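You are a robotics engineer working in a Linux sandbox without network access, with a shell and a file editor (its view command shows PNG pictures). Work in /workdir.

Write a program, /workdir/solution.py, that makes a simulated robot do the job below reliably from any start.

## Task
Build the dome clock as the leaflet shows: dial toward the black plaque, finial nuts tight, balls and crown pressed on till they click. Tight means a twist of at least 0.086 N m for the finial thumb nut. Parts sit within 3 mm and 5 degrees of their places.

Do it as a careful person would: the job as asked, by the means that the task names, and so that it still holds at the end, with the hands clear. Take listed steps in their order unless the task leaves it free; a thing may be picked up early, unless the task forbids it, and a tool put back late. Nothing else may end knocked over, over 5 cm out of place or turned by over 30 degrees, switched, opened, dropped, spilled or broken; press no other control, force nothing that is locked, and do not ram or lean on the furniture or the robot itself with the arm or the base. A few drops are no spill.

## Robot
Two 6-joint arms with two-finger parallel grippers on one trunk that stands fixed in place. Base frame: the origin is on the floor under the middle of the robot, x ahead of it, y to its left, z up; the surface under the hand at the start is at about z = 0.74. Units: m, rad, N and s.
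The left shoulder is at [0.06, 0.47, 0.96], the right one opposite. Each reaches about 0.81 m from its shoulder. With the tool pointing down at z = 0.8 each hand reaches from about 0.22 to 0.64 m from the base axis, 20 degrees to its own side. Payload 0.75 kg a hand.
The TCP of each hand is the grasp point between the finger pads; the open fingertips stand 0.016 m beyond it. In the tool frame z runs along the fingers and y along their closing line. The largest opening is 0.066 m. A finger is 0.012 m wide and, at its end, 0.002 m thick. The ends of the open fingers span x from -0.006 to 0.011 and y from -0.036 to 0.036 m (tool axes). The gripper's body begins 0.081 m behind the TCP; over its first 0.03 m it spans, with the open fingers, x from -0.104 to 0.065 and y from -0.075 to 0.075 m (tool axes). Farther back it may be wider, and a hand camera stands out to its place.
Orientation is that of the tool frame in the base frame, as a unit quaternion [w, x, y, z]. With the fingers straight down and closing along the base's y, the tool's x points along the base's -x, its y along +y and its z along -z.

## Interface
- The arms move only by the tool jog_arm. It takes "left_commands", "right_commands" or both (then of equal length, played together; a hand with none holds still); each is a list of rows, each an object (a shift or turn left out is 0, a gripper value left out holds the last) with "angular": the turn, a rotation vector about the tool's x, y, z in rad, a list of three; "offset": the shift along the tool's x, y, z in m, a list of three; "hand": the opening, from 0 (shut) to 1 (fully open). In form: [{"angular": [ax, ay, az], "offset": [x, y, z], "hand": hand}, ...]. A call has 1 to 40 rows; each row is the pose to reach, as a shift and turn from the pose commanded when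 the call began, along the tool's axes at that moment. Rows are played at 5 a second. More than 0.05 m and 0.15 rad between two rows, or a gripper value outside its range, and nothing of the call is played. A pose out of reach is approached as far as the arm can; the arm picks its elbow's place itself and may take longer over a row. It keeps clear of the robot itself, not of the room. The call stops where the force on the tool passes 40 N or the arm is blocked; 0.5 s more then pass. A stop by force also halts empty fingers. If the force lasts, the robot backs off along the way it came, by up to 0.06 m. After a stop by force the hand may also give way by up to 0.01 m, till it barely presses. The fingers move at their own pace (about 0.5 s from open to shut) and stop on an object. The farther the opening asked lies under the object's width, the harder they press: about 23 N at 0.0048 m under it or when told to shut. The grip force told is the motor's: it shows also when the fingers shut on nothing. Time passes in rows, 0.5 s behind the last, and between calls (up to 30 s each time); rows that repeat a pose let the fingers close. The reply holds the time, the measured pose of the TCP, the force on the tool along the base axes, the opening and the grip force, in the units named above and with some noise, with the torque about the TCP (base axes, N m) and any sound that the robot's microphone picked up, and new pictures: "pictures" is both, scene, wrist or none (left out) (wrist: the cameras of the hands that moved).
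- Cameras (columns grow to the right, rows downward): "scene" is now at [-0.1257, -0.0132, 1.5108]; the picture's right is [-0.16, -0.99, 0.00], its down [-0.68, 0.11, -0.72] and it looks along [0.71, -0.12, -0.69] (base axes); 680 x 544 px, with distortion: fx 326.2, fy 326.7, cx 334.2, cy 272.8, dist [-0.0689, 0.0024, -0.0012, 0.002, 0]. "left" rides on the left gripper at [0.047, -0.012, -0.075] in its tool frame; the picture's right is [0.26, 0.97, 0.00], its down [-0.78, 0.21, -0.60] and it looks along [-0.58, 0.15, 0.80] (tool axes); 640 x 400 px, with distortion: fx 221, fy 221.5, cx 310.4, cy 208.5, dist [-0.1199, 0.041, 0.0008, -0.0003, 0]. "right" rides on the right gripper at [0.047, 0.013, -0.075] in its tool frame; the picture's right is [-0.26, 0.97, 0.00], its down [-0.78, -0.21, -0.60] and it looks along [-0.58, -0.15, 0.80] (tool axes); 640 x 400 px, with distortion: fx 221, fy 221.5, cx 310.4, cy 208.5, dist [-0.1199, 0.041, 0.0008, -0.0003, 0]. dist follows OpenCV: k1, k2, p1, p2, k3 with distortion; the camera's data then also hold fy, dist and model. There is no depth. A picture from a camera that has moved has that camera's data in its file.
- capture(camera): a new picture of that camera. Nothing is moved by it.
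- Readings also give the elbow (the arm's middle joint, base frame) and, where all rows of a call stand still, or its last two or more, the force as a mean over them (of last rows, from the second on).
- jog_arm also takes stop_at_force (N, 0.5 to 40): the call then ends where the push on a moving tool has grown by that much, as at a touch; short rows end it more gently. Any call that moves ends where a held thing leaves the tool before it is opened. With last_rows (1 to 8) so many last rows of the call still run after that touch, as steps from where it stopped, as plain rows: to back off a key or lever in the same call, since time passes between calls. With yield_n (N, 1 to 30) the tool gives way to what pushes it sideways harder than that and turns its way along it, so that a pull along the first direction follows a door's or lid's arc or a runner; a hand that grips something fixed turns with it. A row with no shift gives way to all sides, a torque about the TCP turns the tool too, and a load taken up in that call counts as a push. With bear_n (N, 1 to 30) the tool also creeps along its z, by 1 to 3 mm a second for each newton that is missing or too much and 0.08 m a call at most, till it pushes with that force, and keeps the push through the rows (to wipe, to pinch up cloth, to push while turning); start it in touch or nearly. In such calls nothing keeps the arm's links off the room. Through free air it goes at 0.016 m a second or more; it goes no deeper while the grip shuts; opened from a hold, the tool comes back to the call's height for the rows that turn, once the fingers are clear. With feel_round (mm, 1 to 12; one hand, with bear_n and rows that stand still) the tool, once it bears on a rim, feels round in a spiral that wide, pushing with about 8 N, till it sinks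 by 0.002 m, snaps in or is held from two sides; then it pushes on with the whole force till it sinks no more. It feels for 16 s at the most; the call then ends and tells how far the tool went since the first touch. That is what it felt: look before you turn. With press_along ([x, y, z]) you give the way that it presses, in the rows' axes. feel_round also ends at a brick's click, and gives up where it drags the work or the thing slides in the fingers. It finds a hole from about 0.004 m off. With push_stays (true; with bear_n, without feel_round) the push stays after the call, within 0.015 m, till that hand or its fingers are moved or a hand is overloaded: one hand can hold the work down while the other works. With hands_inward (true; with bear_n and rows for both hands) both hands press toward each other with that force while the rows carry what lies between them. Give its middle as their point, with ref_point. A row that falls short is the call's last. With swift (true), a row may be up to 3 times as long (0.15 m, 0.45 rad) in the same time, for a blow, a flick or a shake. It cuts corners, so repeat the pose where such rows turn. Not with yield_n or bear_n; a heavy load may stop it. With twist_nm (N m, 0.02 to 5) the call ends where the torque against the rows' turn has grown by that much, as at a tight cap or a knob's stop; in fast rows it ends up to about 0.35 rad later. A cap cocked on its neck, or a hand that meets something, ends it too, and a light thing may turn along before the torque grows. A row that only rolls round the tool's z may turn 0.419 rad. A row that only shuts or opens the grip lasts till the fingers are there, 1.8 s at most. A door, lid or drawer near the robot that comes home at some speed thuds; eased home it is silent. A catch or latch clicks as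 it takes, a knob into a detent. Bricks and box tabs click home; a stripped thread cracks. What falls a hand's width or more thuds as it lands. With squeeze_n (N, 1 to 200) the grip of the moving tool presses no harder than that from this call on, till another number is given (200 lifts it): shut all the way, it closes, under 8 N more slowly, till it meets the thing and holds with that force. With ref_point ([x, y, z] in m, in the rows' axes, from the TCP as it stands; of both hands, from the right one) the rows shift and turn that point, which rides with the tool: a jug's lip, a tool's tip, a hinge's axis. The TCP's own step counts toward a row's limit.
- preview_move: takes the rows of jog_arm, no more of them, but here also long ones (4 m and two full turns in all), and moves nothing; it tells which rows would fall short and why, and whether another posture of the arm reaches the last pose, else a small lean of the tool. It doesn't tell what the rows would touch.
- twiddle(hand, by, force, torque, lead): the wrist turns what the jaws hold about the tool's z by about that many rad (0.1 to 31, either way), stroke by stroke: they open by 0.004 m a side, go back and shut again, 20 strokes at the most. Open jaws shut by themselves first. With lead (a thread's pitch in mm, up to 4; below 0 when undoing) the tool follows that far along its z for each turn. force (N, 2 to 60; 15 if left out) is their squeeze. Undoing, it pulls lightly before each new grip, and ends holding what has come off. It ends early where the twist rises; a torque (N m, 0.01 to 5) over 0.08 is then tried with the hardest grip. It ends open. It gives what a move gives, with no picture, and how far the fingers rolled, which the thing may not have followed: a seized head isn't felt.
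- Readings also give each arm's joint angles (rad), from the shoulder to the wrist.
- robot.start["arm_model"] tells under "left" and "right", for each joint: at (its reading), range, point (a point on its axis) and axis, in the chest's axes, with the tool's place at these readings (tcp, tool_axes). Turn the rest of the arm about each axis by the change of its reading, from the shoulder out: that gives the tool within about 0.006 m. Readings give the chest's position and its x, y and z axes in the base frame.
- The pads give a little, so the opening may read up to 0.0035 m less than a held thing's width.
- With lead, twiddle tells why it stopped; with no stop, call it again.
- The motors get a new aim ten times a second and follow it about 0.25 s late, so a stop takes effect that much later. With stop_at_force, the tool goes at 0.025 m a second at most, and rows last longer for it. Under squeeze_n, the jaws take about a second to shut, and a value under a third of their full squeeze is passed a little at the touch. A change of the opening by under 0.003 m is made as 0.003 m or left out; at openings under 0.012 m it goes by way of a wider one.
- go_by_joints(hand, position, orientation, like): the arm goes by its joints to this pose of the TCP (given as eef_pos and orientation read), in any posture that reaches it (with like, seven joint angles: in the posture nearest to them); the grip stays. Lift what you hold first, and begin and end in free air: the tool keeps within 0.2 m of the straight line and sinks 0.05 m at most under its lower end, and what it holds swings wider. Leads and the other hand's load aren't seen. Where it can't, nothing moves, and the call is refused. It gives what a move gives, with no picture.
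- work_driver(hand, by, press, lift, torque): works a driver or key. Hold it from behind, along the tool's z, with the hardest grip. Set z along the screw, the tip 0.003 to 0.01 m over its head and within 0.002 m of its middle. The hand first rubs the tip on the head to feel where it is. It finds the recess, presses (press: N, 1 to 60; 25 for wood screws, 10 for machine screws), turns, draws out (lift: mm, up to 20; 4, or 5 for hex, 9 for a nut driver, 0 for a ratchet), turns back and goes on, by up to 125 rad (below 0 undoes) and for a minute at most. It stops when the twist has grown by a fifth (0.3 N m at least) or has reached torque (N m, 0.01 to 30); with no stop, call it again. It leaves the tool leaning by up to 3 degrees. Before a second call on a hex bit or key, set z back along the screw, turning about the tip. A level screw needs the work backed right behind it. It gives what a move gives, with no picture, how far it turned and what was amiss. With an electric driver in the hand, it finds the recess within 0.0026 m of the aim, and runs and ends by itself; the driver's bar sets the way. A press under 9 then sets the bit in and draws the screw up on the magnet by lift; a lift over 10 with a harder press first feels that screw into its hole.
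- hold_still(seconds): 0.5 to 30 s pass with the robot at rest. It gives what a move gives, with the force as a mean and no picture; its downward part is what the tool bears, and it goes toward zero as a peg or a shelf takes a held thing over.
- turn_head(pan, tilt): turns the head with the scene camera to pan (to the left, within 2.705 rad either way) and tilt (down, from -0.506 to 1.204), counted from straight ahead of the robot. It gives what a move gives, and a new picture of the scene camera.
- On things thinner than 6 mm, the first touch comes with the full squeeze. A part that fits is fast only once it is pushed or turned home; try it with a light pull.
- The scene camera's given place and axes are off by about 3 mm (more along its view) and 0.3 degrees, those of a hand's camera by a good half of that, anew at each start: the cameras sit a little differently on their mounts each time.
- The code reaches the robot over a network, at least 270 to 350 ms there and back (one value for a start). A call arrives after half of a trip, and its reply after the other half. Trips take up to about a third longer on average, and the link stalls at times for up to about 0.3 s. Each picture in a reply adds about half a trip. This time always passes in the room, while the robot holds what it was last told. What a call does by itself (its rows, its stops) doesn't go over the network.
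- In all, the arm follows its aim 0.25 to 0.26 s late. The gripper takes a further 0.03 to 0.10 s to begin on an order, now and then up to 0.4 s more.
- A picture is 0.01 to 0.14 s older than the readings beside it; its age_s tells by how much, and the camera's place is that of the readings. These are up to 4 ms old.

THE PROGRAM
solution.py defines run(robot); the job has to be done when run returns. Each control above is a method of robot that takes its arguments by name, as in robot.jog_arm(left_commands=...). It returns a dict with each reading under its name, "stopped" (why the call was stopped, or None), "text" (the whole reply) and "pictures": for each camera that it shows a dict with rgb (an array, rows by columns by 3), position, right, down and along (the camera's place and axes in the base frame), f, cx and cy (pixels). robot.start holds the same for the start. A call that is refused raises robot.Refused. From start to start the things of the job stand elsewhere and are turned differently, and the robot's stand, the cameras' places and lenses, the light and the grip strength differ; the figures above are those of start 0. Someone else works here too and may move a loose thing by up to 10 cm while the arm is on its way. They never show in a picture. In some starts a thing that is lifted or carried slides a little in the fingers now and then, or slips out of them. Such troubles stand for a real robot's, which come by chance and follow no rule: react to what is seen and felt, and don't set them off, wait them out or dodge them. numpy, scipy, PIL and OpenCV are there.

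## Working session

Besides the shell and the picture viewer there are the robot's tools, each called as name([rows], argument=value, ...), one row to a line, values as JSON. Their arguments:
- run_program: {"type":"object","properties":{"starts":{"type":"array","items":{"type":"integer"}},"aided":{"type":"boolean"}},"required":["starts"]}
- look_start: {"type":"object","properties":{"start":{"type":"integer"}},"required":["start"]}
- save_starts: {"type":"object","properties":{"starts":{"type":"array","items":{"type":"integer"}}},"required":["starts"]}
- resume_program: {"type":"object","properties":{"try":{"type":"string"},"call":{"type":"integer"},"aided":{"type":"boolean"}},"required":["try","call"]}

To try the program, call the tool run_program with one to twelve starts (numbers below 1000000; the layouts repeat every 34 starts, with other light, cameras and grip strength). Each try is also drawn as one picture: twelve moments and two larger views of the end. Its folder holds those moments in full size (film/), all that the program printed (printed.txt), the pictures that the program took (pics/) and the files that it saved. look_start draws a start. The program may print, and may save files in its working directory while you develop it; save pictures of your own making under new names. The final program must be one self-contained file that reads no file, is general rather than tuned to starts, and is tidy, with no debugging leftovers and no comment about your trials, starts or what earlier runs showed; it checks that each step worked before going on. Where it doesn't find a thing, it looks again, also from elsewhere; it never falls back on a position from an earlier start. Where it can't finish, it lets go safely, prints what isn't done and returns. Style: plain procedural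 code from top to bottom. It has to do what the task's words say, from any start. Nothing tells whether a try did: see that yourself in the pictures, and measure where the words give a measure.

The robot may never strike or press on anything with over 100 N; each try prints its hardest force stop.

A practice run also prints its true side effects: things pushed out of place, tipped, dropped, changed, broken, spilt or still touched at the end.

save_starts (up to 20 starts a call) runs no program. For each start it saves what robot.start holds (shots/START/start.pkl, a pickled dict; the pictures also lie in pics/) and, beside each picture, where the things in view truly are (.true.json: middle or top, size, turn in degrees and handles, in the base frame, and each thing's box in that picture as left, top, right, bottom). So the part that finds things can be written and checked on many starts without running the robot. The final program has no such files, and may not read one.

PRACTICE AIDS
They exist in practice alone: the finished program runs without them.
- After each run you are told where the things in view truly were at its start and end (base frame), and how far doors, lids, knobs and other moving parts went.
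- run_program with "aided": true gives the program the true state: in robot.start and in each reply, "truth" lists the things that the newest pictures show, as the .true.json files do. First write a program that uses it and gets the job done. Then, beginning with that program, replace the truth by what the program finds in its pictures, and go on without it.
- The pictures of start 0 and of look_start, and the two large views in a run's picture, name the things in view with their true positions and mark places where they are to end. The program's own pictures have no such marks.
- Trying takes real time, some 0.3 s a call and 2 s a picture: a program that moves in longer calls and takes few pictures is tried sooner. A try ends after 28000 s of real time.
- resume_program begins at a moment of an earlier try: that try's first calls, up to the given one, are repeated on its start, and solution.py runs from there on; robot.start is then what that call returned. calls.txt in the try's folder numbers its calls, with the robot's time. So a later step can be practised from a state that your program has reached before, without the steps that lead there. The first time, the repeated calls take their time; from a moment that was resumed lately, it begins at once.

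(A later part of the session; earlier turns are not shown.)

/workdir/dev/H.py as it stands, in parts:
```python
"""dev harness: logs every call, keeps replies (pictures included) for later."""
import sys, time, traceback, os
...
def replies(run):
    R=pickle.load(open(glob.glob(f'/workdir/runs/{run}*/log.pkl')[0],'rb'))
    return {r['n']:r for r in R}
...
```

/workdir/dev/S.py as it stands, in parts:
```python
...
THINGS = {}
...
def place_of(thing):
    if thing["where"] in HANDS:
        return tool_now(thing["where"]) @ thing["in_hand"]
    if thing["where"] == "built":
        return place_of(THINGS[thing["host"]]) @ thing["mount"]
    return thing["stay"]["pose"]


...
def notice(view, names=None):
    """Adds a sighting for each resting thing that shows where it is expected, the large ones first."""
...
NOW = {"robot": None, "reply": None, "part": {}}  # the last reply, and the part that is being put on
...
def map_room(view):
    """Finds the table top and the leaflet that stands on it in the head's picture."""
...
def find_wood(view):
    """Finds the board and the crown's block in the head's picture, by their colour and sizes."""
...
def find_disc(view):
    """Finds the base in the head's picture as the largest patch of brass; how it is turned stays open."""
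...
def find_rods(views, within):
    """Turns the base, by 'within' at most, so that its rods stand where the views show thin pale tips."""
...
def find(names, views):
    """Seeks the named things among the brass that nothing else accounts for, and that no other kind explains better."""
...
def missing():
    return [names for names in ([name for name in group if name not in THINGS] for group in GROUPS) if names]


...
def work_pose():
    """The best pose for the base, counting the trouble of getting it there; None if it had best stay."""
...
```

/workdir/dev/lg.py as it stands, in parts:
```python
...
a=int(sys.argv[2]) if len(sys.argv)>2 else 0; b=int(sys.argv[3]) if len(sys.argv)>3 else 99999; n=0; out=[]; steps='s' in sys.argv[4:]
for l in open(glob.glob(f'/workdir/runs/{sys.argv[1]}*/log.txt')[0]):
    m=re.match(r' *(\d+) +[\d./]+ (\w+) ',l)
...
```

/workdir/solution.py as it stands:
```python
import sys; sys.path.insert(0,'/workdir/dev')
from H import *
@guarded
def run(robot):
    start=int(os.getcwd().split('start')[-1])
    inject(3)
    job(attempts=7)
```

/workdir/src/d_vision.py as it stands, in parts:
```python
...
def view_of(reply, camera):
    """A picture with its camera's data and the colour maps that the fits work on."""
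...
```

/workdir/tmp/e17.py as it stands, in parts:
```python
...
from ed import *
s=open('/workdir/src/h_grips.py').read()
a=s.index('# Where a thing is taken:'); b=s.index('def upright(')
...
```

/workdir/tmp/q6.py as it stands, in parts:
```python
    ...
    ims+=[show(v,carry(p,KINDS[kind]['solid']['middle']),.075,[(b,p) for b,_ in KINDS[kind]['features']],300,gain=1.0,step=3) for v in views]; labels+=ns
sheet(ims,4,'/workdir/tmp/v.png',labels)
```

```bash
cd /workdir/dev; cat dry.py | head -50; time timeout 500 python dry.py 4 2>&1 | tail -15
```

```text
"""kinematic dry run: dry.py layouts... (no vision, no physics)"""
import sys,time,traceback; sys.path.insert(0,'/workdir/dev'); sys.path.insert(0,'/workdir/tmp')
from du import *
import S
V='-v' in sys.argv
Q={}; W={}; C={'t':0,'want':None}; EV=[]
class Robot:
    class Refused(Exception): pass
S.NOW['robot']=Robot
def reply():
    r={'stopped':None,'text':''}
    for h in HANDS:
        p=tool_at(h,Q[h]); x,y,z,w=Rotation.from_matrix(p[:3,:3]).as_quat()
        r.update({h+'_eef_pos':p[:3,3],h+'_orientation':[w,x,y,z],h+'_joint angles':np.insert(Q[h],2,0),h+'_gripper_width':W[h],h+'_wrist_force':[0,0,0],h+'_wrist_torque':[0,0,0]})
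    S.NOW['reply']=r; return r
def check(h):
    th=held_by(h)
def slide(h,goal,**k):
    st=tool_now(h)
    for s in np.linspace(0,1,6)[1:]:
        q=true_joints(h,between(st,goal,s),Q[h])
        if q is None: raise RuntimeError('slide out of reach')
        if (q<JOINT_LOW).any() or (q>JOINT_HIGH).any(): raise RuntimeError('slide joint limit')
        Q[h]=q
    reply(); C['t']+=1.8; return True
def swing(h,q,splits=2): C['t']+=3; Q[h]=np.array(q); reply(); return True
def set_opening(h,o,**k):
    W[h]=o if o>0 or C['want'] is None else C['want']; C['want']=None if o==0 else C['want']; reply(); C['t']+=1.5
def picture(h):
    C['t']+=1.3; return {'pose':tool_now(h)@MOUNT[h],'seen':list(THINGS),'camera':h}
reach0=S.reach_for
def reach_for(t,plan):
    reach0(t,plan); C['want']=plan['widths'][0]+.003
    EV.append(f"take {t['name']} {plan['hand'][0]} lean{tilt_of(plan['take']['tool']@FLIP)/DEG:.0f} c{plan['cost']:.1f}")
sd0=S.set_down
def set_down(t,plan): EV.append(f"  down {np.round(plan['goal'][:2,3],2)} tilt{tilt_of(plan['goal'])/DEG:.0f}"); sd0(t,plan)
drag0=S.drag
def drag(plan):
    a=place_of(THINGS['base']); drag0(plan); b=place_of(THINGS['base']); EV.append(f"  drag {np.round(a[:2,3],2)} {yaw_of(a)/DEG:.0f} -> {np.round(b[:2,3],2)} {yaw_of(b)/DEG:.0f}")
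def press(h,g,f,**k): S.NOW['part']['clicked']=True; return True
def screw(h,f,free): C['t']+=70; set_opening(h,.026)
def ft(thing,first,views,within): return 2
def eb(name):
    V=[]; c=middle_of(THINGS[name]); o=[]
    for k in range(4):
        pl=viewpoint(c,.045,V,low=True)
        if not pl: o.append('none'); break
        V.append(look_from(*pl)); d=V[-1]['pose'][:3,3]-c; o.append(f"{pl[0][0]}{np.arctan2(d[1],d[0])/DEG:.0f}/{np.arcsin(d[2]/norm(d))/DEG:.0f}/{norm(d)*1e3:.0f}")
    EV.append(f"EXAM {np.round(c[:2],2)} "+' '.join(o))
def sink(h,g): return slide(h,g)
         ~~~~^^
  File "/workdir/dev/S.py", line 2717, in place_base
    if glance():
       ~~~~~~^^
  File "/workdir/dev/S.py", line 2146, in glance
    view = take_in(overview())
                   ~~~~~~~~^^
  File "/workdir/dev/S.py", line 1917, in overview
    return view_of(order("turn_head", pan=0.0, tilt=0.85), "scene")
                   ~~~~~^^^^^^^^^^^^^^^^^^^^^^^^^^^^^^^^^
  File "/workdir/dev/S.py", line 894, in order
    reply = NOW["reply"] = getattr(NOW["robot"], control)(**arguments)
                           ~~~~~~~^^^^^^^^^^^^^^^^^^^^^^^
AttributeError: type object 'Robot' has no attribute 'turn_head'
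 sim 51 cpu [] downs 1 drags 0 maxc 1.0 [ 0.39 -0.09] 161
real	0m8.333s
user	0m8.095s
sys	0m0.180s
```

```bash
cd /workdir; cat > tmp/cmp.py <<'EOF'
import sys,glob,types,pickle
sys.path.insert(0,'/workdir/dev')
import H, numpy as np, cv2
def load(d):
    m=types.ModuleType('m'); exec(''.join(open(f).read() for f in sorted(glob.glob(d+'/*.py'))),m.__dict__); return m
R=H.replies('043_start401'); ns=[n for n in sorted(R) if R[n].get('pictures') and n>0][:9]
out=[]
for d in ('/workdir/tmp/src_before_tidy','/workdir/src'):
    m=load(d); vs=[]
    for n in ns:
        r=R[n]; cam=list(r['pictures'])[0]; p=r['pictures'][cam]
        if p['rgb'].ndim<3: p['rgb']=cv2.imdecode(p['rgb'],1)[...,::-1]
        vs.append(m.view_of(r,cam))
    m.NOW['reply']=R[ns[-1]]
    m.map_room(vs[0]); m.find_disc(vs[0]); m.find_wood(vs[0])
    for v in vs: m.notice(v)
    m.find_rods(vs,np.pi/2)
    for g in m.missing(): m.find(g,vs)
    out.append({k:m.place_of(t) for k,t in m.THINGS.items()})
    print(len(out[-1]), m.work_pose())
print(max(np.abs(out[0][k]-out[1][k]).max() for k in out[0]))
EOF
time python tmp/cmp.py
```

```text
16 [[ 0.45  0.89  0.    0.31]
 [-0.89  0.45  0.   -0.01]
 [ 0.    0.    1.    0.74]
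 [ 0.    0.    0.    1.  ]]
16 [[ 0.45  0.89  0.    0.31]
 [-0.89  0.45  0.   -0.01]
 [ 0.    0.    1.    0.74]
 [ 0.    0.    0.    1.  ]]
0.0
real	0m48.614s
user	0m48.147s
sys	0m0.372s
```

```bash
cd /workdir/dev; sed -n 50,90p dry.py | cut -c1-220; sed -i 's/^def sink(h,g): return slide(h,g)/def sink(h,g): return slide(h,g)\nS.glance=lambda: (S.park(),True)[1]/' dry.py; time timeout 550 python dry.py 4 2>&1 | tail -6 | cut -c1-300
```

```text
def sink(h,g): return slide(h,g)
for k,f in dict(slide=slide,swing=swing,set_opening=set_opening,picture=picture,look=picture,look_for=lambda t,h:True,take_in=lambda v:v,notice=lambda v,n=None:list(THINGS),measure_held=lambda *a:True,
  sink=sink,let_down=lambda h,g,e,s:slide(h,shifted(g,s*UP)),nudge=lambda *a:None,rest=lambda *a,**k:True,press=press,screw_down=screw,find_turn=ft,find_rods=lambda v,w:put('base',place_of(THINGS['base']),doubt_of(.001))
  front_evidence=lambda *a:1.,reach_for=reach_for,set_down=set_down,drag=drag,take_stock=lambda:None,sits=lambda *a:True,examine_ball=eb,dome_is_home=lambda:True).items(): setattr(S,k,f)
def layout(i):
    st=pickle.load(open(f'/workdir/shots/{i}/start.pkl','rb'))
    map_room(view_of(st,'scene')); ROOM['reserved']=np.zeros((0,3)); LOST.clear()
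    seed(truth(i))
    for h in HANDS: Q[h]=PARKED.copy(); W[h]=WIDEST
    reply()
if __name__=='__main__':
  for i in [int(a) for a in sys.argv[1:] if a[0]!='-']:
    layout(i); C['t']=0; EV.clear(); t0=time.time(); times=[]; res='ok'
    for title,step in S.STEPS[1:]:
        t1=time.time()
        try: step()
        except RuntimeError as e: res=f'FAIL {title}: {e}'; break
        except Exception: res=traceback.format_exc(); break
        times.append(round(time.time()-t1))
    b=place_of(THINGS['base'])
    print(i,res,'sim %.0f'%C['t'],'cpu',times,'downs',sum('down' in e for e in EV),'drags',sum('drag' in e for e in EV),'maxc',max([float(e.split(' c')[-1]) for e in EV if e.startswith('take')]+[0]),np.round(b[:2,3],2),r
    if V: print('   '+'; '.join(EV))
4 ok sim 1784 cpu [7, 0, 12, 0, 1, 1, 2, 13, 0, 1, 0] downs 5 drags 1 maxc 4.7 [ 0.31 -0.01] 116
real	0m38.014s
user	0m37.945s
sys	0m0.146s
```

```bash
cd /workdir; cp dev/S.py solution.py; cp dev/S.py tmp/S_044.py; python -c "import ast;ast.parse(open('solution.py').read())"; wc solution.py
```

```text
  3139  18810 147626 solution.py
```

run_program(starts=[412,413,414,415,416,417,418,419,420,421,422,423])

```text
start 412: the program ran to its end; ended at 2327 s after 1236 calls; force stops 0; side effects: none; picture: runs/044_start412/film.png
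truly, at the start (base frame, m): clock base middle [0.391, -0.087, 0.796], turned 161.0 degrees; pendulum middle [0.564, -0.042, 0.772], turned -177.0 degrees; clock pillar middle [0.459, 0.255, 0.783], turned -72.0 degrees; clock pillar middle [0.476, 0.202, 0.783], turned -72.0 degrees; clock platform middle [0.525, 0.24, 0.766], turned -72.0 degrees; clock movement middle [0.659, -0.195, 0.776], turned -153.0 degrees; glass dome middle [0.55, -0.393, 0.851], turned -161.0 degrees; pendulum ball middle [0.314, 0.285, 0.749], turned 170.0 degrees; pendulum ball middle [0.567, 0.042, 0.75], turned -104.0 degrees; pendulum ball middle [0.326, 0.155, 0.749], turned 122.0 degrees; pendulum ball middle [0.277, 0.087, 0.749], turned -60.0 degrees; finial thumb nut middle [0.34, -0.393, 0.748], turned -88.0 degrees; finial thumb nut middle [0.249, -0.034, 0.748], turned -10.0 degrees; clock crown middle [0.26, -0.361, 0.748], turned 144.0 degrees; clock parts board middle [0.485, 0.174, 0.751], turned -72.0 degrees; crown block middle [0.31, -0.29, 0.749], turned -90.0 degrees
truly, at the end (base frame, m): clock base middle [0.306, -0.017, 0.796], turned 116.0 degrees; pendulum middle [0.305, -0.017, 0.8], turned -154.0 degrees; clock pillar middle [0.326, -0.062, 0.803], turned -105.0 degrees; clock pillar middle [0.283, 0.028, 0.803], turned -121.0 degrees; clock platform middle [0.305, -0.018, 0.844], turned -64.0 degrees; clock movement middle [0.308, -0.017, 0.878], turned 116.0 degrees; glass dome middle [0.304, -0.015, 0.871], turned -119.0 degrees; pendulum ball middle [0.328, -0.025, 0.796], turned -121.0 degrees; pendulum ball middle [0.281, -0.009, 0.796], turned -63.0 degrees; pendulum ball middle [0.297, -0.041, 0.796], turned 119.0 degrees; pendulum ball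 middle [0.313, 0.006, 0.796], turned -95.0 degrees; finial thumb nut middle [0.326, -0.061, 0.856], turned -81.0 degrees; finial thumb nut middle [0.283, 0.027, 0.856], turned -107.0 degrees; clock crown middle [0.306, -0.018, 0.922], turned -136.0 degrees; crown block middle [0.31, -0.29, 0.749], turned -90.0 degrees
The clock is built.

start 413: the program ran to its end; ended at 433 s after 154 calls; force stops 0; side effects: none; picture: runs/044_start413/film.png
truly, at the start (base frame, m): clock base middle [0.528, -0.096, 0.796], turned -90.0 degrees; pendulum middle [0.64, 0.065, 0.772], turned -57.0 degrees; clock pillar middle [0.5, 0.3, 0.783], turned -90.0 degrees; clock pillar middle [0.5, 0.244, 0.783], turned -90.0 degrees; clock platform middle [0.558, 0.265, 0.766], turned -90.0 degrees; clock movement middle [0.673, -0.171, 0.776], turned 145.0 degrees; glass dome middle [0.574, -0.317, 0.851], turned -62.0 degrees; pendulum ball middle [0.36, 0.138, 0.749], turned -135.0 degrees; pendulum ball middle [0.479, 0.056, 0.749], turned 159.0 degrees; pendulum ball middle [0.525, 0.174, 0.757], turned -151.0 degrees; pendulum ball middle [0.675, 0.217, 0.749], turned 22.0 degrees; finial thumb nut middle [0.405, -0.133, 0.748], turned 173.0 degrees; finial thumb nut middle [0.347, -0.278, 0.748], turned 20.0 degrees; clock crown middle [0.361, -0.202, 0.748], turned -57.0 degrees; crown block middle [0.41, -0.34, 0.749], turned -90.0 degrees; clock parts board middle [0.5, 0.215, 0.751], turned -90.0 degrees
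truly, at the end (base frame, m): clock base middle [0.42, 0.002, 0.796], turned -112.0 degrees; pendulum middle [0.593, 0.053, 0.768], turned -26.0 degrees; clock pillar middle [0.5, 0.3, 0.783], turned -90.0 degrees; clock pillar middle [0.5, 0.244, 0.783], turned -90.0 degrees; clock platform middle [0.558, 0.265, 0.766], turned -90.0 degrees; clock movement middle [0.673, -0.171, 0.776], turned 145.0 degrees; glass dome middle [0.574, -0.317, 0.851], turned -62.0 degrees; pendulum ball middle [0.36, 0.138, 0.749], turned -135.0 degrees; pendulum ball middle [0.483, 0.062, 0.749], turned 155.0 degrees; pendulum ball middle [0.525, 0.174, 0.757], turned -151.0 degrees; pendulum ball middle [0.675, 0.217, 0.749], turned 22.0 degrees; finial thumb nut middle [0.312, -0.139, 0.748], turned 148.0 degrees; finial thumb nut middle [0.347, -0.278, 0.748], turned 20.0 degrees; clock crown middle [0.361, -0.202, 0.748], turned -57.0 degrees; crown block middle [0.41, -0.34, 0.749], turned -90.0 degrees
At placing the base: the ball can't be moved out of the base's way.
At placing the base: the ball can't be moved out of the base's way.
At placing the base: the ball can't be moved out of the base's way.
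At placing the base: the ball can't be moved out of the base's way.
At placing the base: the ball can't be moved out of the base's way.
At placing the base: the ball can't be moved out of the base's way.
At placing the base: the ball can't be moved out of the base's way.
At placing the base: the ball can't be moved out of the base's way.
At placing the base: the ball can't be moved out of the base's way.
At placing the base: the ball can't be moved out of the base's way.
Not done: placing the base, the pendulum, the balls, turning the pendulum true, the pillars, the platform, the nuts, the movement, the crown, the dome, clearing the hands

start 414: the program ran to its end; ended at 3007 s after 1510 calls; force stops 0; side effects: none; picture: runs/044_start414/film.png
truly, at the start (base frame, m): clock base middle [0.493, -0.025, 0.796], turned 178.0 degrees; pendulum middle [0.601, 0.134, 0.772], turned -113.0 degrees; clock pillar middle [0.45, 0.3, 0.783], turned -96.0 degrees; clock pillar middle [0.444, 0.244, 0.783], turned -96.0 degrees; clock platform middle [0.504, 0.259, 0.766], turned -96.0 degrees; clock movement middle [0.412, -0.157, 0.776], turned -179.0 degrees; glass dome middle [0.504, -0.293, 0.851], turned -135.0 degrees; pendulum ball middle [0.62, 0.316, 0.749], turned -47.0 degrees; pendulum ball middle [0.626, 0.207, 0.749], turned 126.0 degrees; pendulum ball middle [0.428, 0.391, 0.749], turned -52.0 degrees; pendulum ball middle [0.387, 0.178, 0.757], turned -29.0 degrees; finial thumb nut middle [0.301, -0.089, 0.748], turned -99.0 degrees; finial thumb nut middle [0.372, 0.052, 0.748], turned -128.0 degrees; clock crown middle [0.342, -0.151, 0.748], turned 178.0 degrees; clock parts board middle [0.441, 0.215, 0.751], turned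 -96.0 degrees; crown block middle [0.36, -0.29, 0.749], turned -90.0 degrees
truly, at the end (base frame, m): clock base middle [0.334, -0.002, 0.796], turned 100.0 degrees; pendulum middle [0.332, -0.002, 0.8], turned -171.0 degrees; clock pillar middle [0.341, -0.05, 0.803], turned -134.0 degrees; clock pillar middle [0.324, 0.046, 0.803], turned -119.0 degrees; clock platform middle [0.333, -0.001, 0.844], turned 100.0 degrees; clock movement middle [0.334, -0.001, 0.878], turned 99.0 degrees; glass dome middle [0.334, -0.002, 0.871], turned -112.0 degrees; pendulum ball middle [0.347, 0.018, 0.796], turned -136.0 degrees; pendulum ball middle [0.312, 0.012, 0.796], turned 148.0 degrees; pendulum ball middle [0.318, -0.022, 0.796], turned -31.0 degrees; finial thumb nut middle [0.324, 0.046, 0.856], turned -171.0 degrees; finial thumb nut middle [0.341, -0.05, 0.856], turned -35.0 degrees; clock crown middle [0.332, -0.001, 0.922], turned -76.0 degrees; crown block middle [0.36, -0.29, 0.749], turned -90.0 degrees
At the balls: the ball slipped from the fingers.
At the nuts: the nut slipped from the fingers.
The clock is built.

start 415: the program ran to its end; ended at 2246 s after 1196 calls; force stops 0; side effects: none; picture: runs/044_start415/film.png
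truly, at the start (base frame, m): clock base middle [0.513, -0.002, 0.796], turned -175.0 degrees; pendulum middle [0.365, 0.142, 0.772], turned -180.0 degrees; clock pillar middle [0.5, 0.485, 0.783], turned -90.0 degrees; clock pillar middle [0.5, 0.429, 0.783], turned -90.0 degrees; clock platform middle [0.558, 0.45, 0.766], turned -90.0 degrees; clock movement middle [0.376, -0.062, 0.776], turned -128.0 degrees; glass dome middle [0.48, -0.242, 0.851], turned -15.0 degrees; pendulum ball middle [0.487, 0.286, 0.757], turned 178.0 degrees; pendulum ball middle [0.312, 0.229, 0.749], turned 60.0 degrees; pendulum ball middle [0.254, 0.403, 0.749], turned 140.0 degrees; pendulum ball middle [0.257, 0.354, 0.749], turned 4.0 degrees; finial thumb nut middle [0.44, 0.243, 0.748], turned 100.0 degrees; finial thumb nut middle [0.284, -0.077, 0.748], turned -22.0 degrees; clock crown middle [0.389, 0.055, 0.748], turned -30.0 degrees; crown block middle [0.31, -0.19, 0.749], turned -90.0 degrees; clock parts board middle [0.501, 0.4, 0.751], turned -90.0 degrees
truly, at the end (base frame, m): clock base middle [0.286, 0.035, 0.796], turned -168.0 degrees; pendulum middle [0.286, 0.034, 0.8], turned -168.0 degrees; clock pillar middle [0.334, 0.043, 0.803], turned -145.0 degrees; clock pillar middle [0.238, 0.023, 0.803], turned -137.0 degrees; clock platform middle [0.285, 0.034, 0.844], turned -169.0 degrees; clock movement middle [0.285, 0.036, 0.878], turned -169.0 degrees; glass dome middle [0.287, 0.034, 0.871], turned 25.0 degrees; pendulum ball middle [0.272, 0.013, 0.796], turned -52.0 degrees; pendulum ball middle [0.3, 0.055, 0.796], turned -139.0 degrees; pendulum ball middle [0.265, 0.048, 0.796], turned 115.0 degrees; pendulum ball middle [0.307, 0.02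, 0.796], turned -179.0 degrees; finial thumb nut middle [0.238, 0.024, 0.856], turned -15.0 degrees; finial thumb nut middle [0.334, 0.044, 0.856], turned -101.0 degrees; clock crown middle [0.286, 0.034, 0.922], turned 46.0 degrees
The clock is built.

start 416: the program ran to its end; ended at 2435 s after 1290 calls; force stops 0; side effects: none; picture: runs/044_start416/film.png
truly, at the start (base frame, m): clock base middle [0.497, 0.106, 0.796], turned -41.0 degrees; pendulum middle [0.556, 0.366, 0.772], turned -99.0 degrees; clock pillar middle [0.4, 0.5, 0.783], turned -90.0 degrees; clock pillar middle [0.4, 0.444, 0.783], turned -90.0 degrees; clock platform middle [0.458, 0.465, 0.766], turned -90.0 degrees; clock movement middle [0.287, 0.031, 0.776], turned 37.0 degrees; glass dome middle [0.465, -0.253, 0.851], turned -159.0 degrees; pendulum ball middle [0.43, 0.27, 0.749], turned 83.0 degrees; pendulum ball middle [0.531, 0.264, 0.749], turned -111.0 degrees; pendulum ball middle [0.297, 0.191, 0.749], turned -143.0 degrees; pendulum ball middle [0.266, 0.491, 0.749], turned 123.0 degrees; finial thumb nut middle [0.466, -0.092, 0.748], turned -163.0 degrees; finial thumb nut middle [0.225, -0.088, 0.748], turned -72.0 degrees; clock crown middle [0.328, -0.219, 0.748], turned -122.0 degrees; crown block middle [0.31, -0.14, 0.749], turned -90.0 degrees; clock parts board middle [0.4, 0.415, 0.751], turned -90.0 degrees
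truly, at the end (base frame, m): clock base middle [0.373, 0.01, 0.796], turned -25.0 degrees; pendulum middle [0.373, 0.011, 0.8], turned -116.0 degrees; clock pillar middle [0.417, -0.01, 0.803], turned -16.0 degrees; clock pillar middle [0.33, 0.033, 0.803], turned -162.0 degrees; clock platform middle [0.374, 0.011, 0.844], turned -26.0 degrees; clock movement middle [0.366, 0.219, 0.776], turned 61.0 degrees; glass dome middle [0.465, -0.253, 0.851], turned -159.0 degrees; pendulum ball middle [0.382, -0.013, 0.796], turned 90.0 degrees; pendulum ball middle [0.397, 0.019, 0.796], turned 152.0 degrees; pendulum ball middle [0.365, 0.035, 0.796], turned 23.0 degrees; pendulum ball middle [0.35, 0.003, 0.796], turned -85.0 degrees; finial thumb nut middle [0.33, 0.032, 0.856], turned 175.0 degrees; finial thumb nut middle [0.418, -0.01, 0.861], turned 176.0 degrees; clock crown middle [0.328, -0.219, 0.748], turned -122.0 degrees; clock parts board middle [0.4, 0.415, 0.751], turned -90.0 degrees
At the balls: the ball slipped from the fingers.
At the nuts: no hand can turn a nut.
At the nuts: no hand can turn a nut.
At the nuts: no hand can turn a nut.
At the nuts: no hand can turn a nut.
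At the nuts: no hand can turn a nut.
At the nuts: no hand can turn a nut.
At the nuts: no hand can turn a nut.
At the nuts: no hand can turn a nut.
At the nuts: no hand can turn a nut.
At the nuts: no hand can turn a nut.
Not done: the nuts, the movement, the crown, the dome, clearing the hands

start 417: the program ran to its end; ended at 3208 s after 1624 calls; force stops 0; side effects: none; picture: runs/044_start417/film.png
truly, at the start (base frame, m): clock base middle [0.466, 0.134, 0.796], turned -179.0 degrees; pendulum middle [0.538, 0.451, 0.772], turned 167.0 degrees; clock pillar middle [0.376, 0.452, 0.783], turned -85.0 degrees; clock pillar middle [0.38, 0.396, 0.783], turned -85.0 degrees; clock platform middle [0.436, 0.422, 0.766], turned -85.0 degrees; clock movement middle [0.323, 0.165, 0.776], turned 159.0 degrees; glass dome middle [0.559, -0.256, 0.851], turned -41.0 degrees; pendulum ball middle [0.293, 0.585, 0.749], turned 88.0 degrees; pendulum ball middle [0.428, 0.262, 0.757], turned 30.0 degrees; pendulum ball middle [0.521, 0.283, 0.749], turned 105.0 degrees; pendulum ball middle [0.258, 0.426, 0.749], turned -52.0 degrees; finial thumb nut middle [0.37, -0.201, 0.748], turned -57.0 degrees; finial thumb nut middle [0.321, -0.066, 0.748], turned -166.0 degrees; clock crown middle [0.323, -0.305, 0.748], turned -165.0 degrees; clock parts board middle [0.383, 0.368, 0.751], turned -85.0 degrees; crown block middle [0.31, -0.19, 0.749], turned -90.0 degrees
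truly, at the end (base frame, m): clock base middle [0.282, 0.038, 0.796], turned -157.0 degrees; pendulum middle [0.283, 0.037, 0.8], turned 115.0 degrees; clock pillar middle [0.238, 0.018, 0.803], turned -163.0 degrees; clock pillar middle [0.327, 0.057, 0.803], turned -156.0 degrees; clock platform middle [0.282, 0.037, 0.844], turned -156.0 degrees; clock movement middle [0.282, 0.039, 0.878], turned -158.0 degrees; glass dome middle [0.284, 0.038, 0.871], turned -2.0 degrees; pendulum ball middle [0.274, 0.014, 0.796], turned -116.0 degrees; pendulum ball middle [0.259, 0.046, 0.796], turned -159.0 degrees; pendulum ball middle [0.306, 0.029, 0.796], turned 114.0 degrees; pendulum ball middle [0.291, 0.061, 0.796], turned 105.0 degrees; finial thumb nut middle [0.328, 0.057, 0.856], turned -90.0 degrees; finial thumb nut middle [0.238, 0.018, 0.856], turned -66.0 degrees; clock crown middle [0.282, 0.038, 0.922], turned -164.0 degrees; clock parts board middle [0.383, 0.368, 0.751], turned -85.0 degrees
At the balls: the ball slipped from the fingers.
At the balls: the ball slipped from the fingers.
At the pillars: the pillar slipped from the fingers.
At the nuts: the fingers have lost the nut.
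The clock is built.

start 418: the program ran to its end; ended at 3305 s after 1790 calls; force stops 0; side effects: none; picture: runs/044_start418/film.png
truly, at the start (base frame, m): clock base middle [0.466, 0.121, 0.796], turned -174.0 degrees; pendulum middle [0.31, 0.044, 0.772], turned 148.0 degrees; clock pillar middle [0.468, 0.51, 0.783], turned -90.0 degrees; clock pillar middle [0.469, 0.454, 0.783], turned -90.0 degrees; clock platform middle [0.526, 0.475, 0.766], turned -90.0 degrees; clock movement middle [0.504, -0.103, 0.776], turned 87.0 degrees; glass dome middle [0.658, -0.142, 0.851], turned 164.0 degrees; pendulum ball middle [0.492, 0.273, 0.749], turned 164.0 degrees; pendulum ball middle [0.625, 0.221, 0.749], turned -9.0 degrees; pendulum ball middle [0.32, 0.368, 0.749], turned -58.0 degrees; pendulum ball middle [0.454, 0.604, 0.749], turned 139.0 degrees; finial thumb nut middle [0.306, 0.17, 0.748], turned -18.0 degrees; finial thumb nut middle [0.285, -0.164, 0.748], turned 103.0 degrees; clock crown middle [0.523, 0.003, 0.748], turned 0.0 degrees; crown block middle [0.36, -0.14, 0.749], turned -90.0 degrees; clock parts board middle [0.469, 0.425, 0.751], turned -90.0 degrees
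truly, at the end (base frame, m): clock base middle [0.327, 0.01, 0.796], turned -118.0 degrees; pendulum middle [0.328, 0.01, 0.8], turned 152.0 degrees; clock pillar middle [0.305, -0.033, 0.803], turned -164.0 degrees; clock pillar middle [0.35, 0.054, 0.803], turned -122.0 degrees; clock platform middle [0.328, 0.01, 0.844], turned 62.0 degrees; clock movement middle [0.327, 0.011, 0.878], turned -118.0 degrees; glass dome middle [0.327, 0.011, 0.871], turned -163.0 degrees; pendulum ball middle [0.304, 0.003, 0.796], turned 99.0 degrees; pendulum ball middle [0.321, 0.034, 0.796], turned -84.0 degrees; pendulum ball middle [0.352, 0.018, 0.796], turned -117.0 degrees; pendulum ball middle [0.335, -0.013, 0.796], turned 172.0 degrees; finial thumb nut middle [0.305, -0.033, 0.856], turned 33.0 degrees; finial thumb nut middle [0.351, 0.053, 0.856], turned -82.0 degrees; clock crown middle [0.329, 0.01, 0.922], turned 128.0 degrees
At the balls: the ball slipped from the fingers.
At the nuts: the fingers have lost the nut.
At the movement: the movement doesn't go on.
At the movement: the movement doesn't go on.
The clock is built.

start 419: the program ran to its end; ended at 2213 s after 1049 calls; force stops 0; side effects: none; picture: runs/044_start419/film.png
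truly, at the start (base frame, m): clock base middle [0.46, 0.152, 0.796], turned 0.0 degrees; pendulum middle [0.339, 0.369, 0.772], turned 79.0 degrees; clock pillar middle [0.45, 0.45, 0.783], turned -90.0 degrees; clock pillar middle [0.45, 0.394, 0.783], turned -90.0 degrees; clock platform middle [0.508, 0.415, 0.766], turned -90.0 degrees; clock movement middle [0.444, -0.038, 0.776], turned 27.0 degrees; glass dome middle [0.628, -0.23, 0.851], turned -106.0 degrees; pendulum ball middle [0.585, 0.35, 0.749], turned 103.0 degrees; pendulum ball middle [0.47, 0.275, 0.757], turned 117.0 degrees; pendulum ball middle [0.29, 0.27, 0.749], turned 5.0 degrees; pendulum ball middle [0.345, 0.219, 0.749], turned -101.0 degrees; finial thumb nut middle [0.379, -0.035, 0.748], turned -105.0 degrees; finial thumb nut middle [0.296, 0.075, 0.748], turned 179.0 degrees; clock crown middle [0.523, 0.0, 0.748], turned -58.0 degrees; crown block middle [0.36, -0.19, 0.749], turned -90.0 degrees; clock parts board middle [0.45, 0.365, 0.751], turned -90.0 degrees
truly, at the end (base frame, m): clock base middle [0.326, 0.018, 0.796], turned 12.0 degrees; pendulum middle [0.325, 0.019, 0.8], turned 103.0 degrees; clock pillar middle [0.373, 0.029, 0.803], turned -154.0 degrees; clock pillar middle [0.277, 0.009, 0.803], turned -136.0 degrees; clock platform middle [0.324, 0.019, 0.847], turned -167.0 degrees; clock movement middle [0.444, -0.038, 0.776], turned 27.0 degrees; glass dome middle [0.628, -0.23, 0.851], turned -106.0 degrees; pendulum ball middle [0.346, 0.006, 0.796], turned 101.0 degrees; pendulum ball middle [0.304, 0.032, 0.796], turned 129.0 degrees; pendulum ball middle [0.312, -0.002, 0.796], turned 5.0 degrees; pendulum ball middle [0.338, 0.04, 0.796],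 turned -16.0 degrees; finial thumb nut middle [0.275, -0.131, 0.748], turned -104.0 degrees; finial thumb nut middle [0.279, 0.18, 0.748], turned 22.0 degrees; clock crown middle [0.523, 0.0, 0.748], turned -58.0 degrees
At the platform: the platform doesn't show on the base as it should.
At the platform: the platform doesn't show on the base as it should.
At the platform: the platform doesn't show on the base as it should.
At the platform: the platform doesn't show on the base as it should.
At the platform: the platform doesn't show on the base as it should.
At the platform: the platform doesn't show on the base as it should.
At the platform: the platform doesn't show on the base as it should.
At the platform: the platform doesn't show on the base as it should.
At the platform: the platform doesn't show on the base as it should.
At the platform: the platform doesn't show on the base as it should.
Not done: the platform, the nuts, the movement, the crown, the dome, clearing the hands

start 420: the program ran to its end; ended at 2761 s after 1393 calls; force stops 0; side effects: none; picture: runs/044_start420/film.png
truly, at the start (base frame, m): clock base middle [0.392, 0.031, 0.796], turned 172.0 degrees; pendulum middle [0.521, 0.209, 0.772], turned 101.0 degrees; clock pillar middle [0.387, 0.372, 0.783], turned -98.0 degrees; clock pillar middle [0.38, 0.317, 0.783], turned -98.0 degrees; clock platform middle [0.44, 0.33, 0.766], turned -98.0 degrees; clock movement middle [0.478, -0.171, 0.776], turned 145.0 degrees; glass dome middle [0.633, -0.269, 0.851], turned -78.0 degrees; pendulum ball middle [0.43, 0.474, 0.749], turned 40.0 degrees; pendulum ball middle [0.258, 0.04, 0.749], turned -6.0 degrees; pendulum ball middle [0.346, 0.463, 0.749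], turned 121.0 degrees; pendulum ball middle [0.566, 0.276, 0.749], turned -46.0 degrees; finial thumb nut middle [0.537, -0.074, 0.748], turned 97.0 degrees; finial thumb nut middle [0.493, -0.102, 0.748], turned 136.0 degrees; clock crown middle [0.237, -0.023, 0.748], turned 57.0 degrees; clock parts board middle [0.376, 0.288, 0.751], turned -98.0 degrees; crown block middle [0.31, -0.24, 0.749], turned -90.0 degrees
truly, at the end (base frame, m): clock base middle [0.398, 0.015, 0.796], turned -178.0 degrees; pendulum middle [0.398, 0.014, 0.8], turned 91.0 degrees; clock pillar middle [0.446, 0.014, 0.803], turned 99.0 degrees; clock pillar middle [0.349, 0.012, 0.803], turned -125.0 degrees; clock platform middle [0.397, 0.014, 0.844], turned 1.0 degrees; clock movement middle [0.478, -0.171, 0.776], turned 145.0 degrees; glass dome middle [0.467, -0.324, 0.851], turned -79.0 degrees; pendulum ball middle [0.416, -0.003, 0.796], turned -47.0 degrees; pendulum ball middle [0.38, -0.004, 0.796], turned -24.0 degrees; pendulum ball middle [0.38, 0.032, 0.796], turned -163.0 degrees; pendulum ball middle [0.415, 0.032, 0.796], turned 1.0 degrees; finial thumb nut middle [0.447, 0.015, 0.861], turned -82.0 degrees; finial thumb nut middle [0.349, 0.012, 0.856], turned -95.0 degrees; clock crown middle [0.237, -0.023, 0.748], turned 57.0 degrees; crown block middle [0.31, -0.24, 0.749], turned -90.0 degrees; clock parts board middle [0.376, 0.288, 0.751], turned -98.0 degrees
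At the platform: the platform slipped from the fingers.
At the nuts: the dome slipped from the fingers.
At the nuts: the nut slipped from the fingers.
At the nuts: no hand can turn a nut.
At the nuts: no hand can turn a nut.
At the nuts: no hand can turn a nut.
At the nuts: no hand can turn a nut.
At the nuts: no hand can turn a nut.
At the nuts: no hand can turn a nut.
At the nuts: no hand can turn a nut.
At the nuts: no hand can turn a nut.
Not done: the nuts, the movement, the crown, the dome, clearing the hands

start 421: the program ran to its end; ended at 2437 s after 1281 calls; force stops 0; side effects: none; picture: runs/044_start421/film.png
truly, at the start (base frame, m): clock base middle [0.538, 0.094, 0.796], turned 11.0 degrees; pendulum middle [0.317, 0.307, 0.772], turned -85.0 degrees; clock pillar middle [0.493, 0.433, 0.783], turned -96.0 degrees; clock pillar middle [0.487, 0.377, 0.783], turned -96.0 degrees; clock platform middle [0.547, 0.392, 0.766], turned -96.0 degrees; clock movement middle [0.415, -0.105, 0.776], turned 2.0 degrees; glass dome middle [0.525, -0.245, 0.851], turned -90.0 degrees; pendulum ball middle [0.617, 0.507, 0.749], turned 21.0 degrees; pendulum ball middle [0.326, 0.434, 0.749], turned -152.0 degrees; pendulum ball middle [0.395, 0.554, 0.749], turned -66.0 degrees; pendulum ball middle [0.381, -0.009, 0.749], turned 152.0 degrees; finial thumb nut middle [0.439, -0.346, 0.748], turned 112.0 degrees; finial thumb nut middle [0.319, -0.017, 0.748], turned 147.0 degrees; clock crown middle [0.621, -0.248, 0.748], turned -147.0 degrees; crown block middle [0.36, -0.19, 0.749], turned -90.0 degrees; clock parts board middle [0.484, 0.348, 0.751], turned -96.0 degrees
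truly, at the end (base frame, m): clock base middle [0.334, 0.009, 0.796], turned 71.0 degrees; pendulum middle [0.333, 0.009, 0.8], turned 160.0 degrees; clock pillar middle [0.317, -0.036, 0.803], turned -161.0 degrees; clock pillar middle [0.349, 0.056, 0.803], turned -142.0 degrees; clock platform middle [0.334, 0.01, 0.844], turned 70.0 degrees; clock movement middle [0.335, 0.008, 0.878], turned 70.0 degrees; glass dome middle [0.334, 0.01, 0.871], turned -80.0 degrees; pendulum ball middle [0.356, 0.02, 0.796], turned 61.0 degrees; pendulum ball middle [0.343, -0.014, 0.796], turned 21.0 degrees; pendulum ball middle [0.31, -0.001, 0.796], turned 131.0 degrees; pendulum ball middle [0.322, 0.032, 0.796], turned -107.0 degrees; finial thumb nut middle [0.349, 0.056, 0.856], turned -111.0 degrees; finial thumb nut middle [0.317, -0.037, 0.856], turned -77.0 degrees; clock crown middle [0.334, 0.009, 0.922], turned -90.0 degrees
The clock is built.

start 422: the program ran to its end; ended at 2461 s after 1266 calls; force stops 0; side effects: none; picture: runs/044_start422/film.png
truly, at the start (base frame, m): clock base middle [0.519, -0.002, 0.796], turned -98.0 degrees; pendulum middle [0.464, 0.189, 0.78], turned 106.0 degrees; clock pillar middle [0.501, 0.384, 0.783], turned -81.0 degrees; clock pillar middle [0.51, 0.329, 0.783], turned -81.0 degrees; clock platform middle [0.564, 0.359, 0.766], turned -81.0 degrees; clock movement middle [0.288, -0.213, 0.776], turned -113.0 degrees; glass dome middle [0.539, -0.272, 0.851], turned -100.0 degrees; pendulum ball middle [0.362, 0.233, 0.749], turned 134.0 degrees; pendulum ball middle [0.31, 0.068, 0.749], turned -167.0 degrees; pendulum ball middle [0.259, 0.286, 0.749], turned -96.0 degrees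; pendulum ball middle [0.313, 0.248, 0.749], turned 94.0 degrees; finial thumb nut middle [0.342, -0.118, 0.748], turned -149.0 degrees; finial thumb nut middle [0.364, -0.032, 0.748], turned -165.0 degrees; clock crown middle [0.291, -0.37, 0.748], turned -56.0 degrees; clock parts board middle [0.514, 0.3, 0.751], turned -81.0 degrees; crown block middle [0.31, -0.29, 0.749], turned -90.0 degrees
truly, at the end (base frame, m): clock base middle [0.302, 0.004, 0.796], turned -99.0 degrees; pendulum middle [0.303, 0.004, 0.8], turned 80.0 degrees; clock pillar middle [0.296, -0.044, 0.803], turned -137.0 degrees; clock pillar middle [0.311, 0.053, 0.803], turned -120.0 degrees; clock platform middle [0.304, 0.004, 0.844], turned -99.0 degrees; clock movement middle [0.302, 0.005, 0.878], turned -99.0 degrees; glass dome middle [0.304, 0.004, 0.871], turned -48.0 degrees; pendulum ball middle [0.318, -0.017, 0.796], turned 150.0 degrees; pendulum ball middle [0.289, 0.024, 0.796], turned -7.0 degrees; pendulum ball middle [0.283, -0.011, 0.796], turned -77.0 degrees; finial thumb nut middle [0.311, 0.052, 0.856], turned 48.0 degrees; finial thumb nut middle [0.295, -0.044, 0.856], turned -110.0 degrees; clock crown middle [0.304, 0.005, 0.922], turned -167.0 degrees; crown block middle [0.31, -0.29, 0.749], turned -90.0 degrees
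At the platform: the platform slipped from the fingers.
The clock is built.

start 423: the program ran to its end; ended at 2529 s after 1328 calls; force stops 0; side effects: none; picture: runs/044_start423/film.png
truly, at the start (base frame, m): clock base middle [0.499, -0.03, 0.796], turned -91.0 degrees; pendulum middle [0.298, 0.448, 0.772], turned -157.0 degrees; clock pillar middle [0.455, 0.421, 0.783], turned -74.0 degrees; clock pillar middle [0.47, 0.367, 0.783], turned -74.0 degrees; clock platform middle [0.52, 0.403, 0.766], turned -74.0 degrees; clock movement middle [0.373, 0.112, 0.776], turned 43.0 degrees; glass dome middle [0.429, -0.222, 0.851], turned 1.0 degrees; pendulum ball middle [0.419, 0.274, 0.757], turned -45.0 degrees; pendulum ball middle [0.307, 0.178, 0.749], turned 121.0 degrees; pendulum ball middle [0.285, 0.253, 0.749], turned 40.0 degrees; pendulum ball middle [0.464, 0.284, 0.757], turned -174.0 degrees; finial thumb nut middle [0.247, 0.11, 0.748], turned -52.0 degrees; finial thumb nut middle [0.518, 0.096, 0.748], turned -106.0 degrees; clock crown middle [0.442, -0.345, 0.748], turned -127.0 degrees; crown block middle [0.31, -0.24, 0.749], turned -90.0 degrees; clock parts board middle [0.478, 0.339, 0.751], turned -74.0 degrees
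truly, at the end (base frame, m): clock base middle [0.292, -0.01, 0.796], turned -92.0 degrees; pendulum middle [0.293, -0.01, 0.8], turned -93.0 degrees; clock pillar middle [0.292, -0.059, 0.803], turned -136.0 degrees; clock pillar middle [0.295, 0.039, 0.803], turned -122.0 degrees; clock platform middle [0.293, -0.011, 0.844], turned -92.0 degrees; clock movement middle [0.292, -0.01, 0.878], turned -93.0 degrees; glass dome middle [0.295, -0.01, 0.871], turned 28.0 degrees; pendulum ball middle [0.275, -0.027, 0.796], turned 72.0 degrees; pendulum ball middle [0.276, 0.008, 0.796], turned 115.0 degrees; pendulum ball middle [0.31, -0.029, 0.796], turned -86.0 degrees; finial thumb nut middle [0.291, -0.059, 0.856], turned 44.0 degrees; finial thumb nut middle [0.295, 0.039, 0.856], turned 83.0 degrees; clock crown middle [0.294, -0.01, 0.922], turned -128.0 degrees; crown block middle [0.31, -0.24, 0.749], turned -90.0 degrees
At the pendulum: the pendulum slipped from the fingers.
At the platform: the platform slipped from the fingers.
The clock is built.
```

```bash
cd /workdir/runs; ls 044_start413 044_start413/pics | head -60 | tr '\n' ' '; head -c 600 044_start413/calls.txt; echo; tail -5 044_start413/calls.txt | cut -c1-200
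```

```text
044_start413: calls.txt film film.png pics printed.txt solution.py  044_start413/pics: 000_left.json 000_left.png 000_right.json 000_right.png 000_scene.json 000_scene.png 006_scene.json 006_scene.png 008_left.json 008_left.png 011_left.json 011_left.png 013_left.json 013_left.png 016_left.json 016_left.png 020_right.json 020_right.png 022_right.json 022_right.png 025_right.json 025_right.png 027_right.json 027_right.png 031_left.json 031_left.png 034_left.json 034_left.png 041_right.json 041_right.png 048_left.json 048_left.png 052_right.json 052_right.png 056_left.json 056_left.png 058_left.json 058_left.png 063_left.json 063_left.png 069_right.json 069_right.png 074_right.json 074_right.png 076_right.json 076_right.png 081_right.json 081_right.png 085_right.json 085_right.png 088_right.json 1 1.1 s jog_arm
2 2.4 s jog_arm
3 4.9 s go_by_joints
4 7.0 s go_by_joints
5 8.5 s turn_head
6 10.9 s go_by_joints
7 11.9 s jog_arm
8 14.4 s go_by_joints
9 15.5 s jog_arm
10 17.9 s go_by_joints
11 18.9 s jog_arm
12 21.0 s go_by_joints
13 22.1 s jog_arm
14 24.7 s go_by_joints
15 26.6 s go_by_joints
16 27.6 s jog_arm
17 30.1 s go_by_joints
18 31.2 s jog_arm
19 33.6 s go_by_joints
20 34.7 s jog_arm
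21 36.8 s go_by_joints
22 37.8 s jog_arm
23 65.3 s go_by_joints
24 67.6 s go_by_joints
25 68.7 s jog_arm
26 71.7 s go_by_joints
27 72.7 s jog_arm
28 79.2 s go_by_joints
29 80.6 s go_by_joints
30 82.7 s 
149 396.0 s turn_head
150 405.0 s turn_head
151 414.2 s turn_head
152 423.8 s turn_head
153 433.1 s turn_head
```

View /workdir/runs/044_start413/film.png

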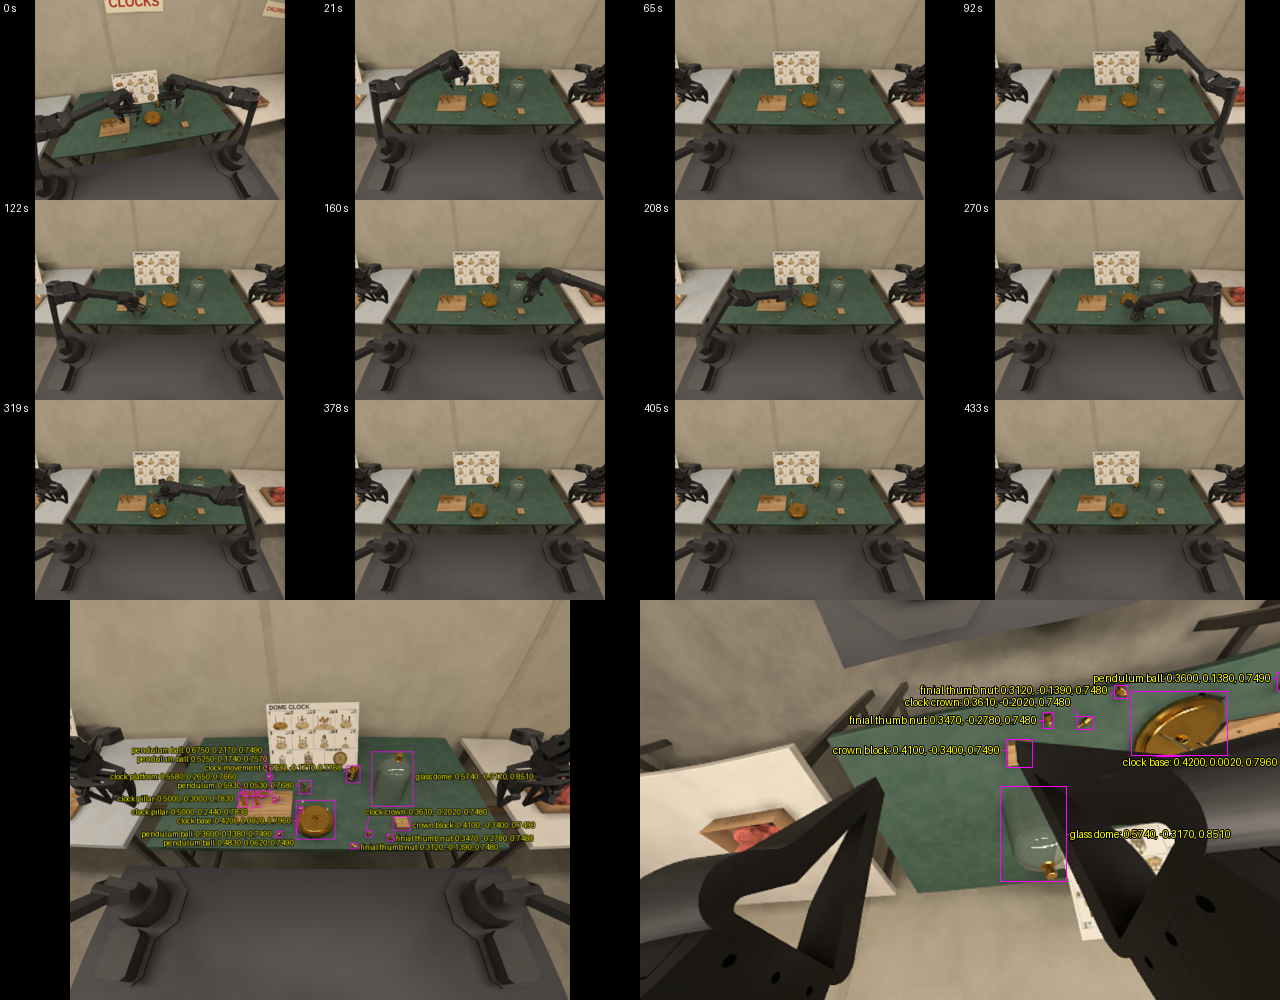

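```bash
cd /workdir; cat > dev/pp.py <<'EOF'
"""pp.py run from to [cols] : contact sheet of a plain run's pictures"""
import sys,glob,json,cv2,numpy as np,os
d=glob.glob(f'/workdir/runs/{sys.argv[1]}*')[0]; 
fs=sorted(glob.glob(d+'/pics/*.png'),key=lambda f:int(os.path.basename(f).split('_')[0]))
num=lambda f:int(os.path.basename(f).split('_')[0])
if ',' in sys.argv[2]: fs=[f for f in fs if num(f) in map(int,sys.argv[2].strip(',').split(','))]
else: fs=[f for f in fs if int(sys.argv[2])<=num(f)<=int(sys.argv[3])]
cols=int(sys.argv[4]) if len(sys.argv)>4 else 4; w=1400//cols; h=w*5//8
T=[]
for f in fs:
    im=cv2.imread(f)
    if 'scene' in f: im=im[120:345,160:520]
    im=cv2.resize(im,(w,h),interpolation=cv2.INTER_AREA); cv2.putText(im,os.path.basename(f)[:-4],(3,14),0,.5,(0,255,255),1); T.append(im)
while len(T)%cols: T.append(T[0]*0)
cv2.imwrite('/workdir/tmp/v.png',np.vstack([np.hstack(T[i:i+cols]) for i in range(0,len(T),cols)])); print(len(fs))
EOF
ls runs/044_start413/pics/*.png | xargs -n1 basename | tr '\n' ' ' | sed 's/.png//g'; cat runs/044_start413/pics/063_left.json | head -c 900; python dev/pp.py 044_start413 48 145 5
```

```text
000_left 000_right 000_scene 006_scene 008_left 011_left 013_left 016_left 020_right 022_right 025_right 027_right 031_left 034_left 041_right 048_left 052_right 056_left 058_left 063_left 069_right 074_right 076_right 081_right 085_right 088_right 092_left 094_left 097_left 099_left 102_left 105_left 109_right 112_right 121_right 123_right 135_right 138_scene 140_right 142_right 160_right 163_right 166_left 170_left 174_scene 175_scene 176_scene 177_scene 178_scene 179_scene 180_scene 181_scene 182_scene {"position": [0.5667, 0.2458, 0.8519], "right": [0.0737, 0.9853, -0.1545], "down": [0.4516, 0.1052, 0.8861], "along": [0.8892,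 -0.135, -0.4372], "f": 221.0, "cx": 310.4, "cy": 208.5, "fy": 221.5, "dist": [-0.1199, 0.041, 0.0008, -0.0003, 0], "model": "radial", "age_s": 0.028}25
```

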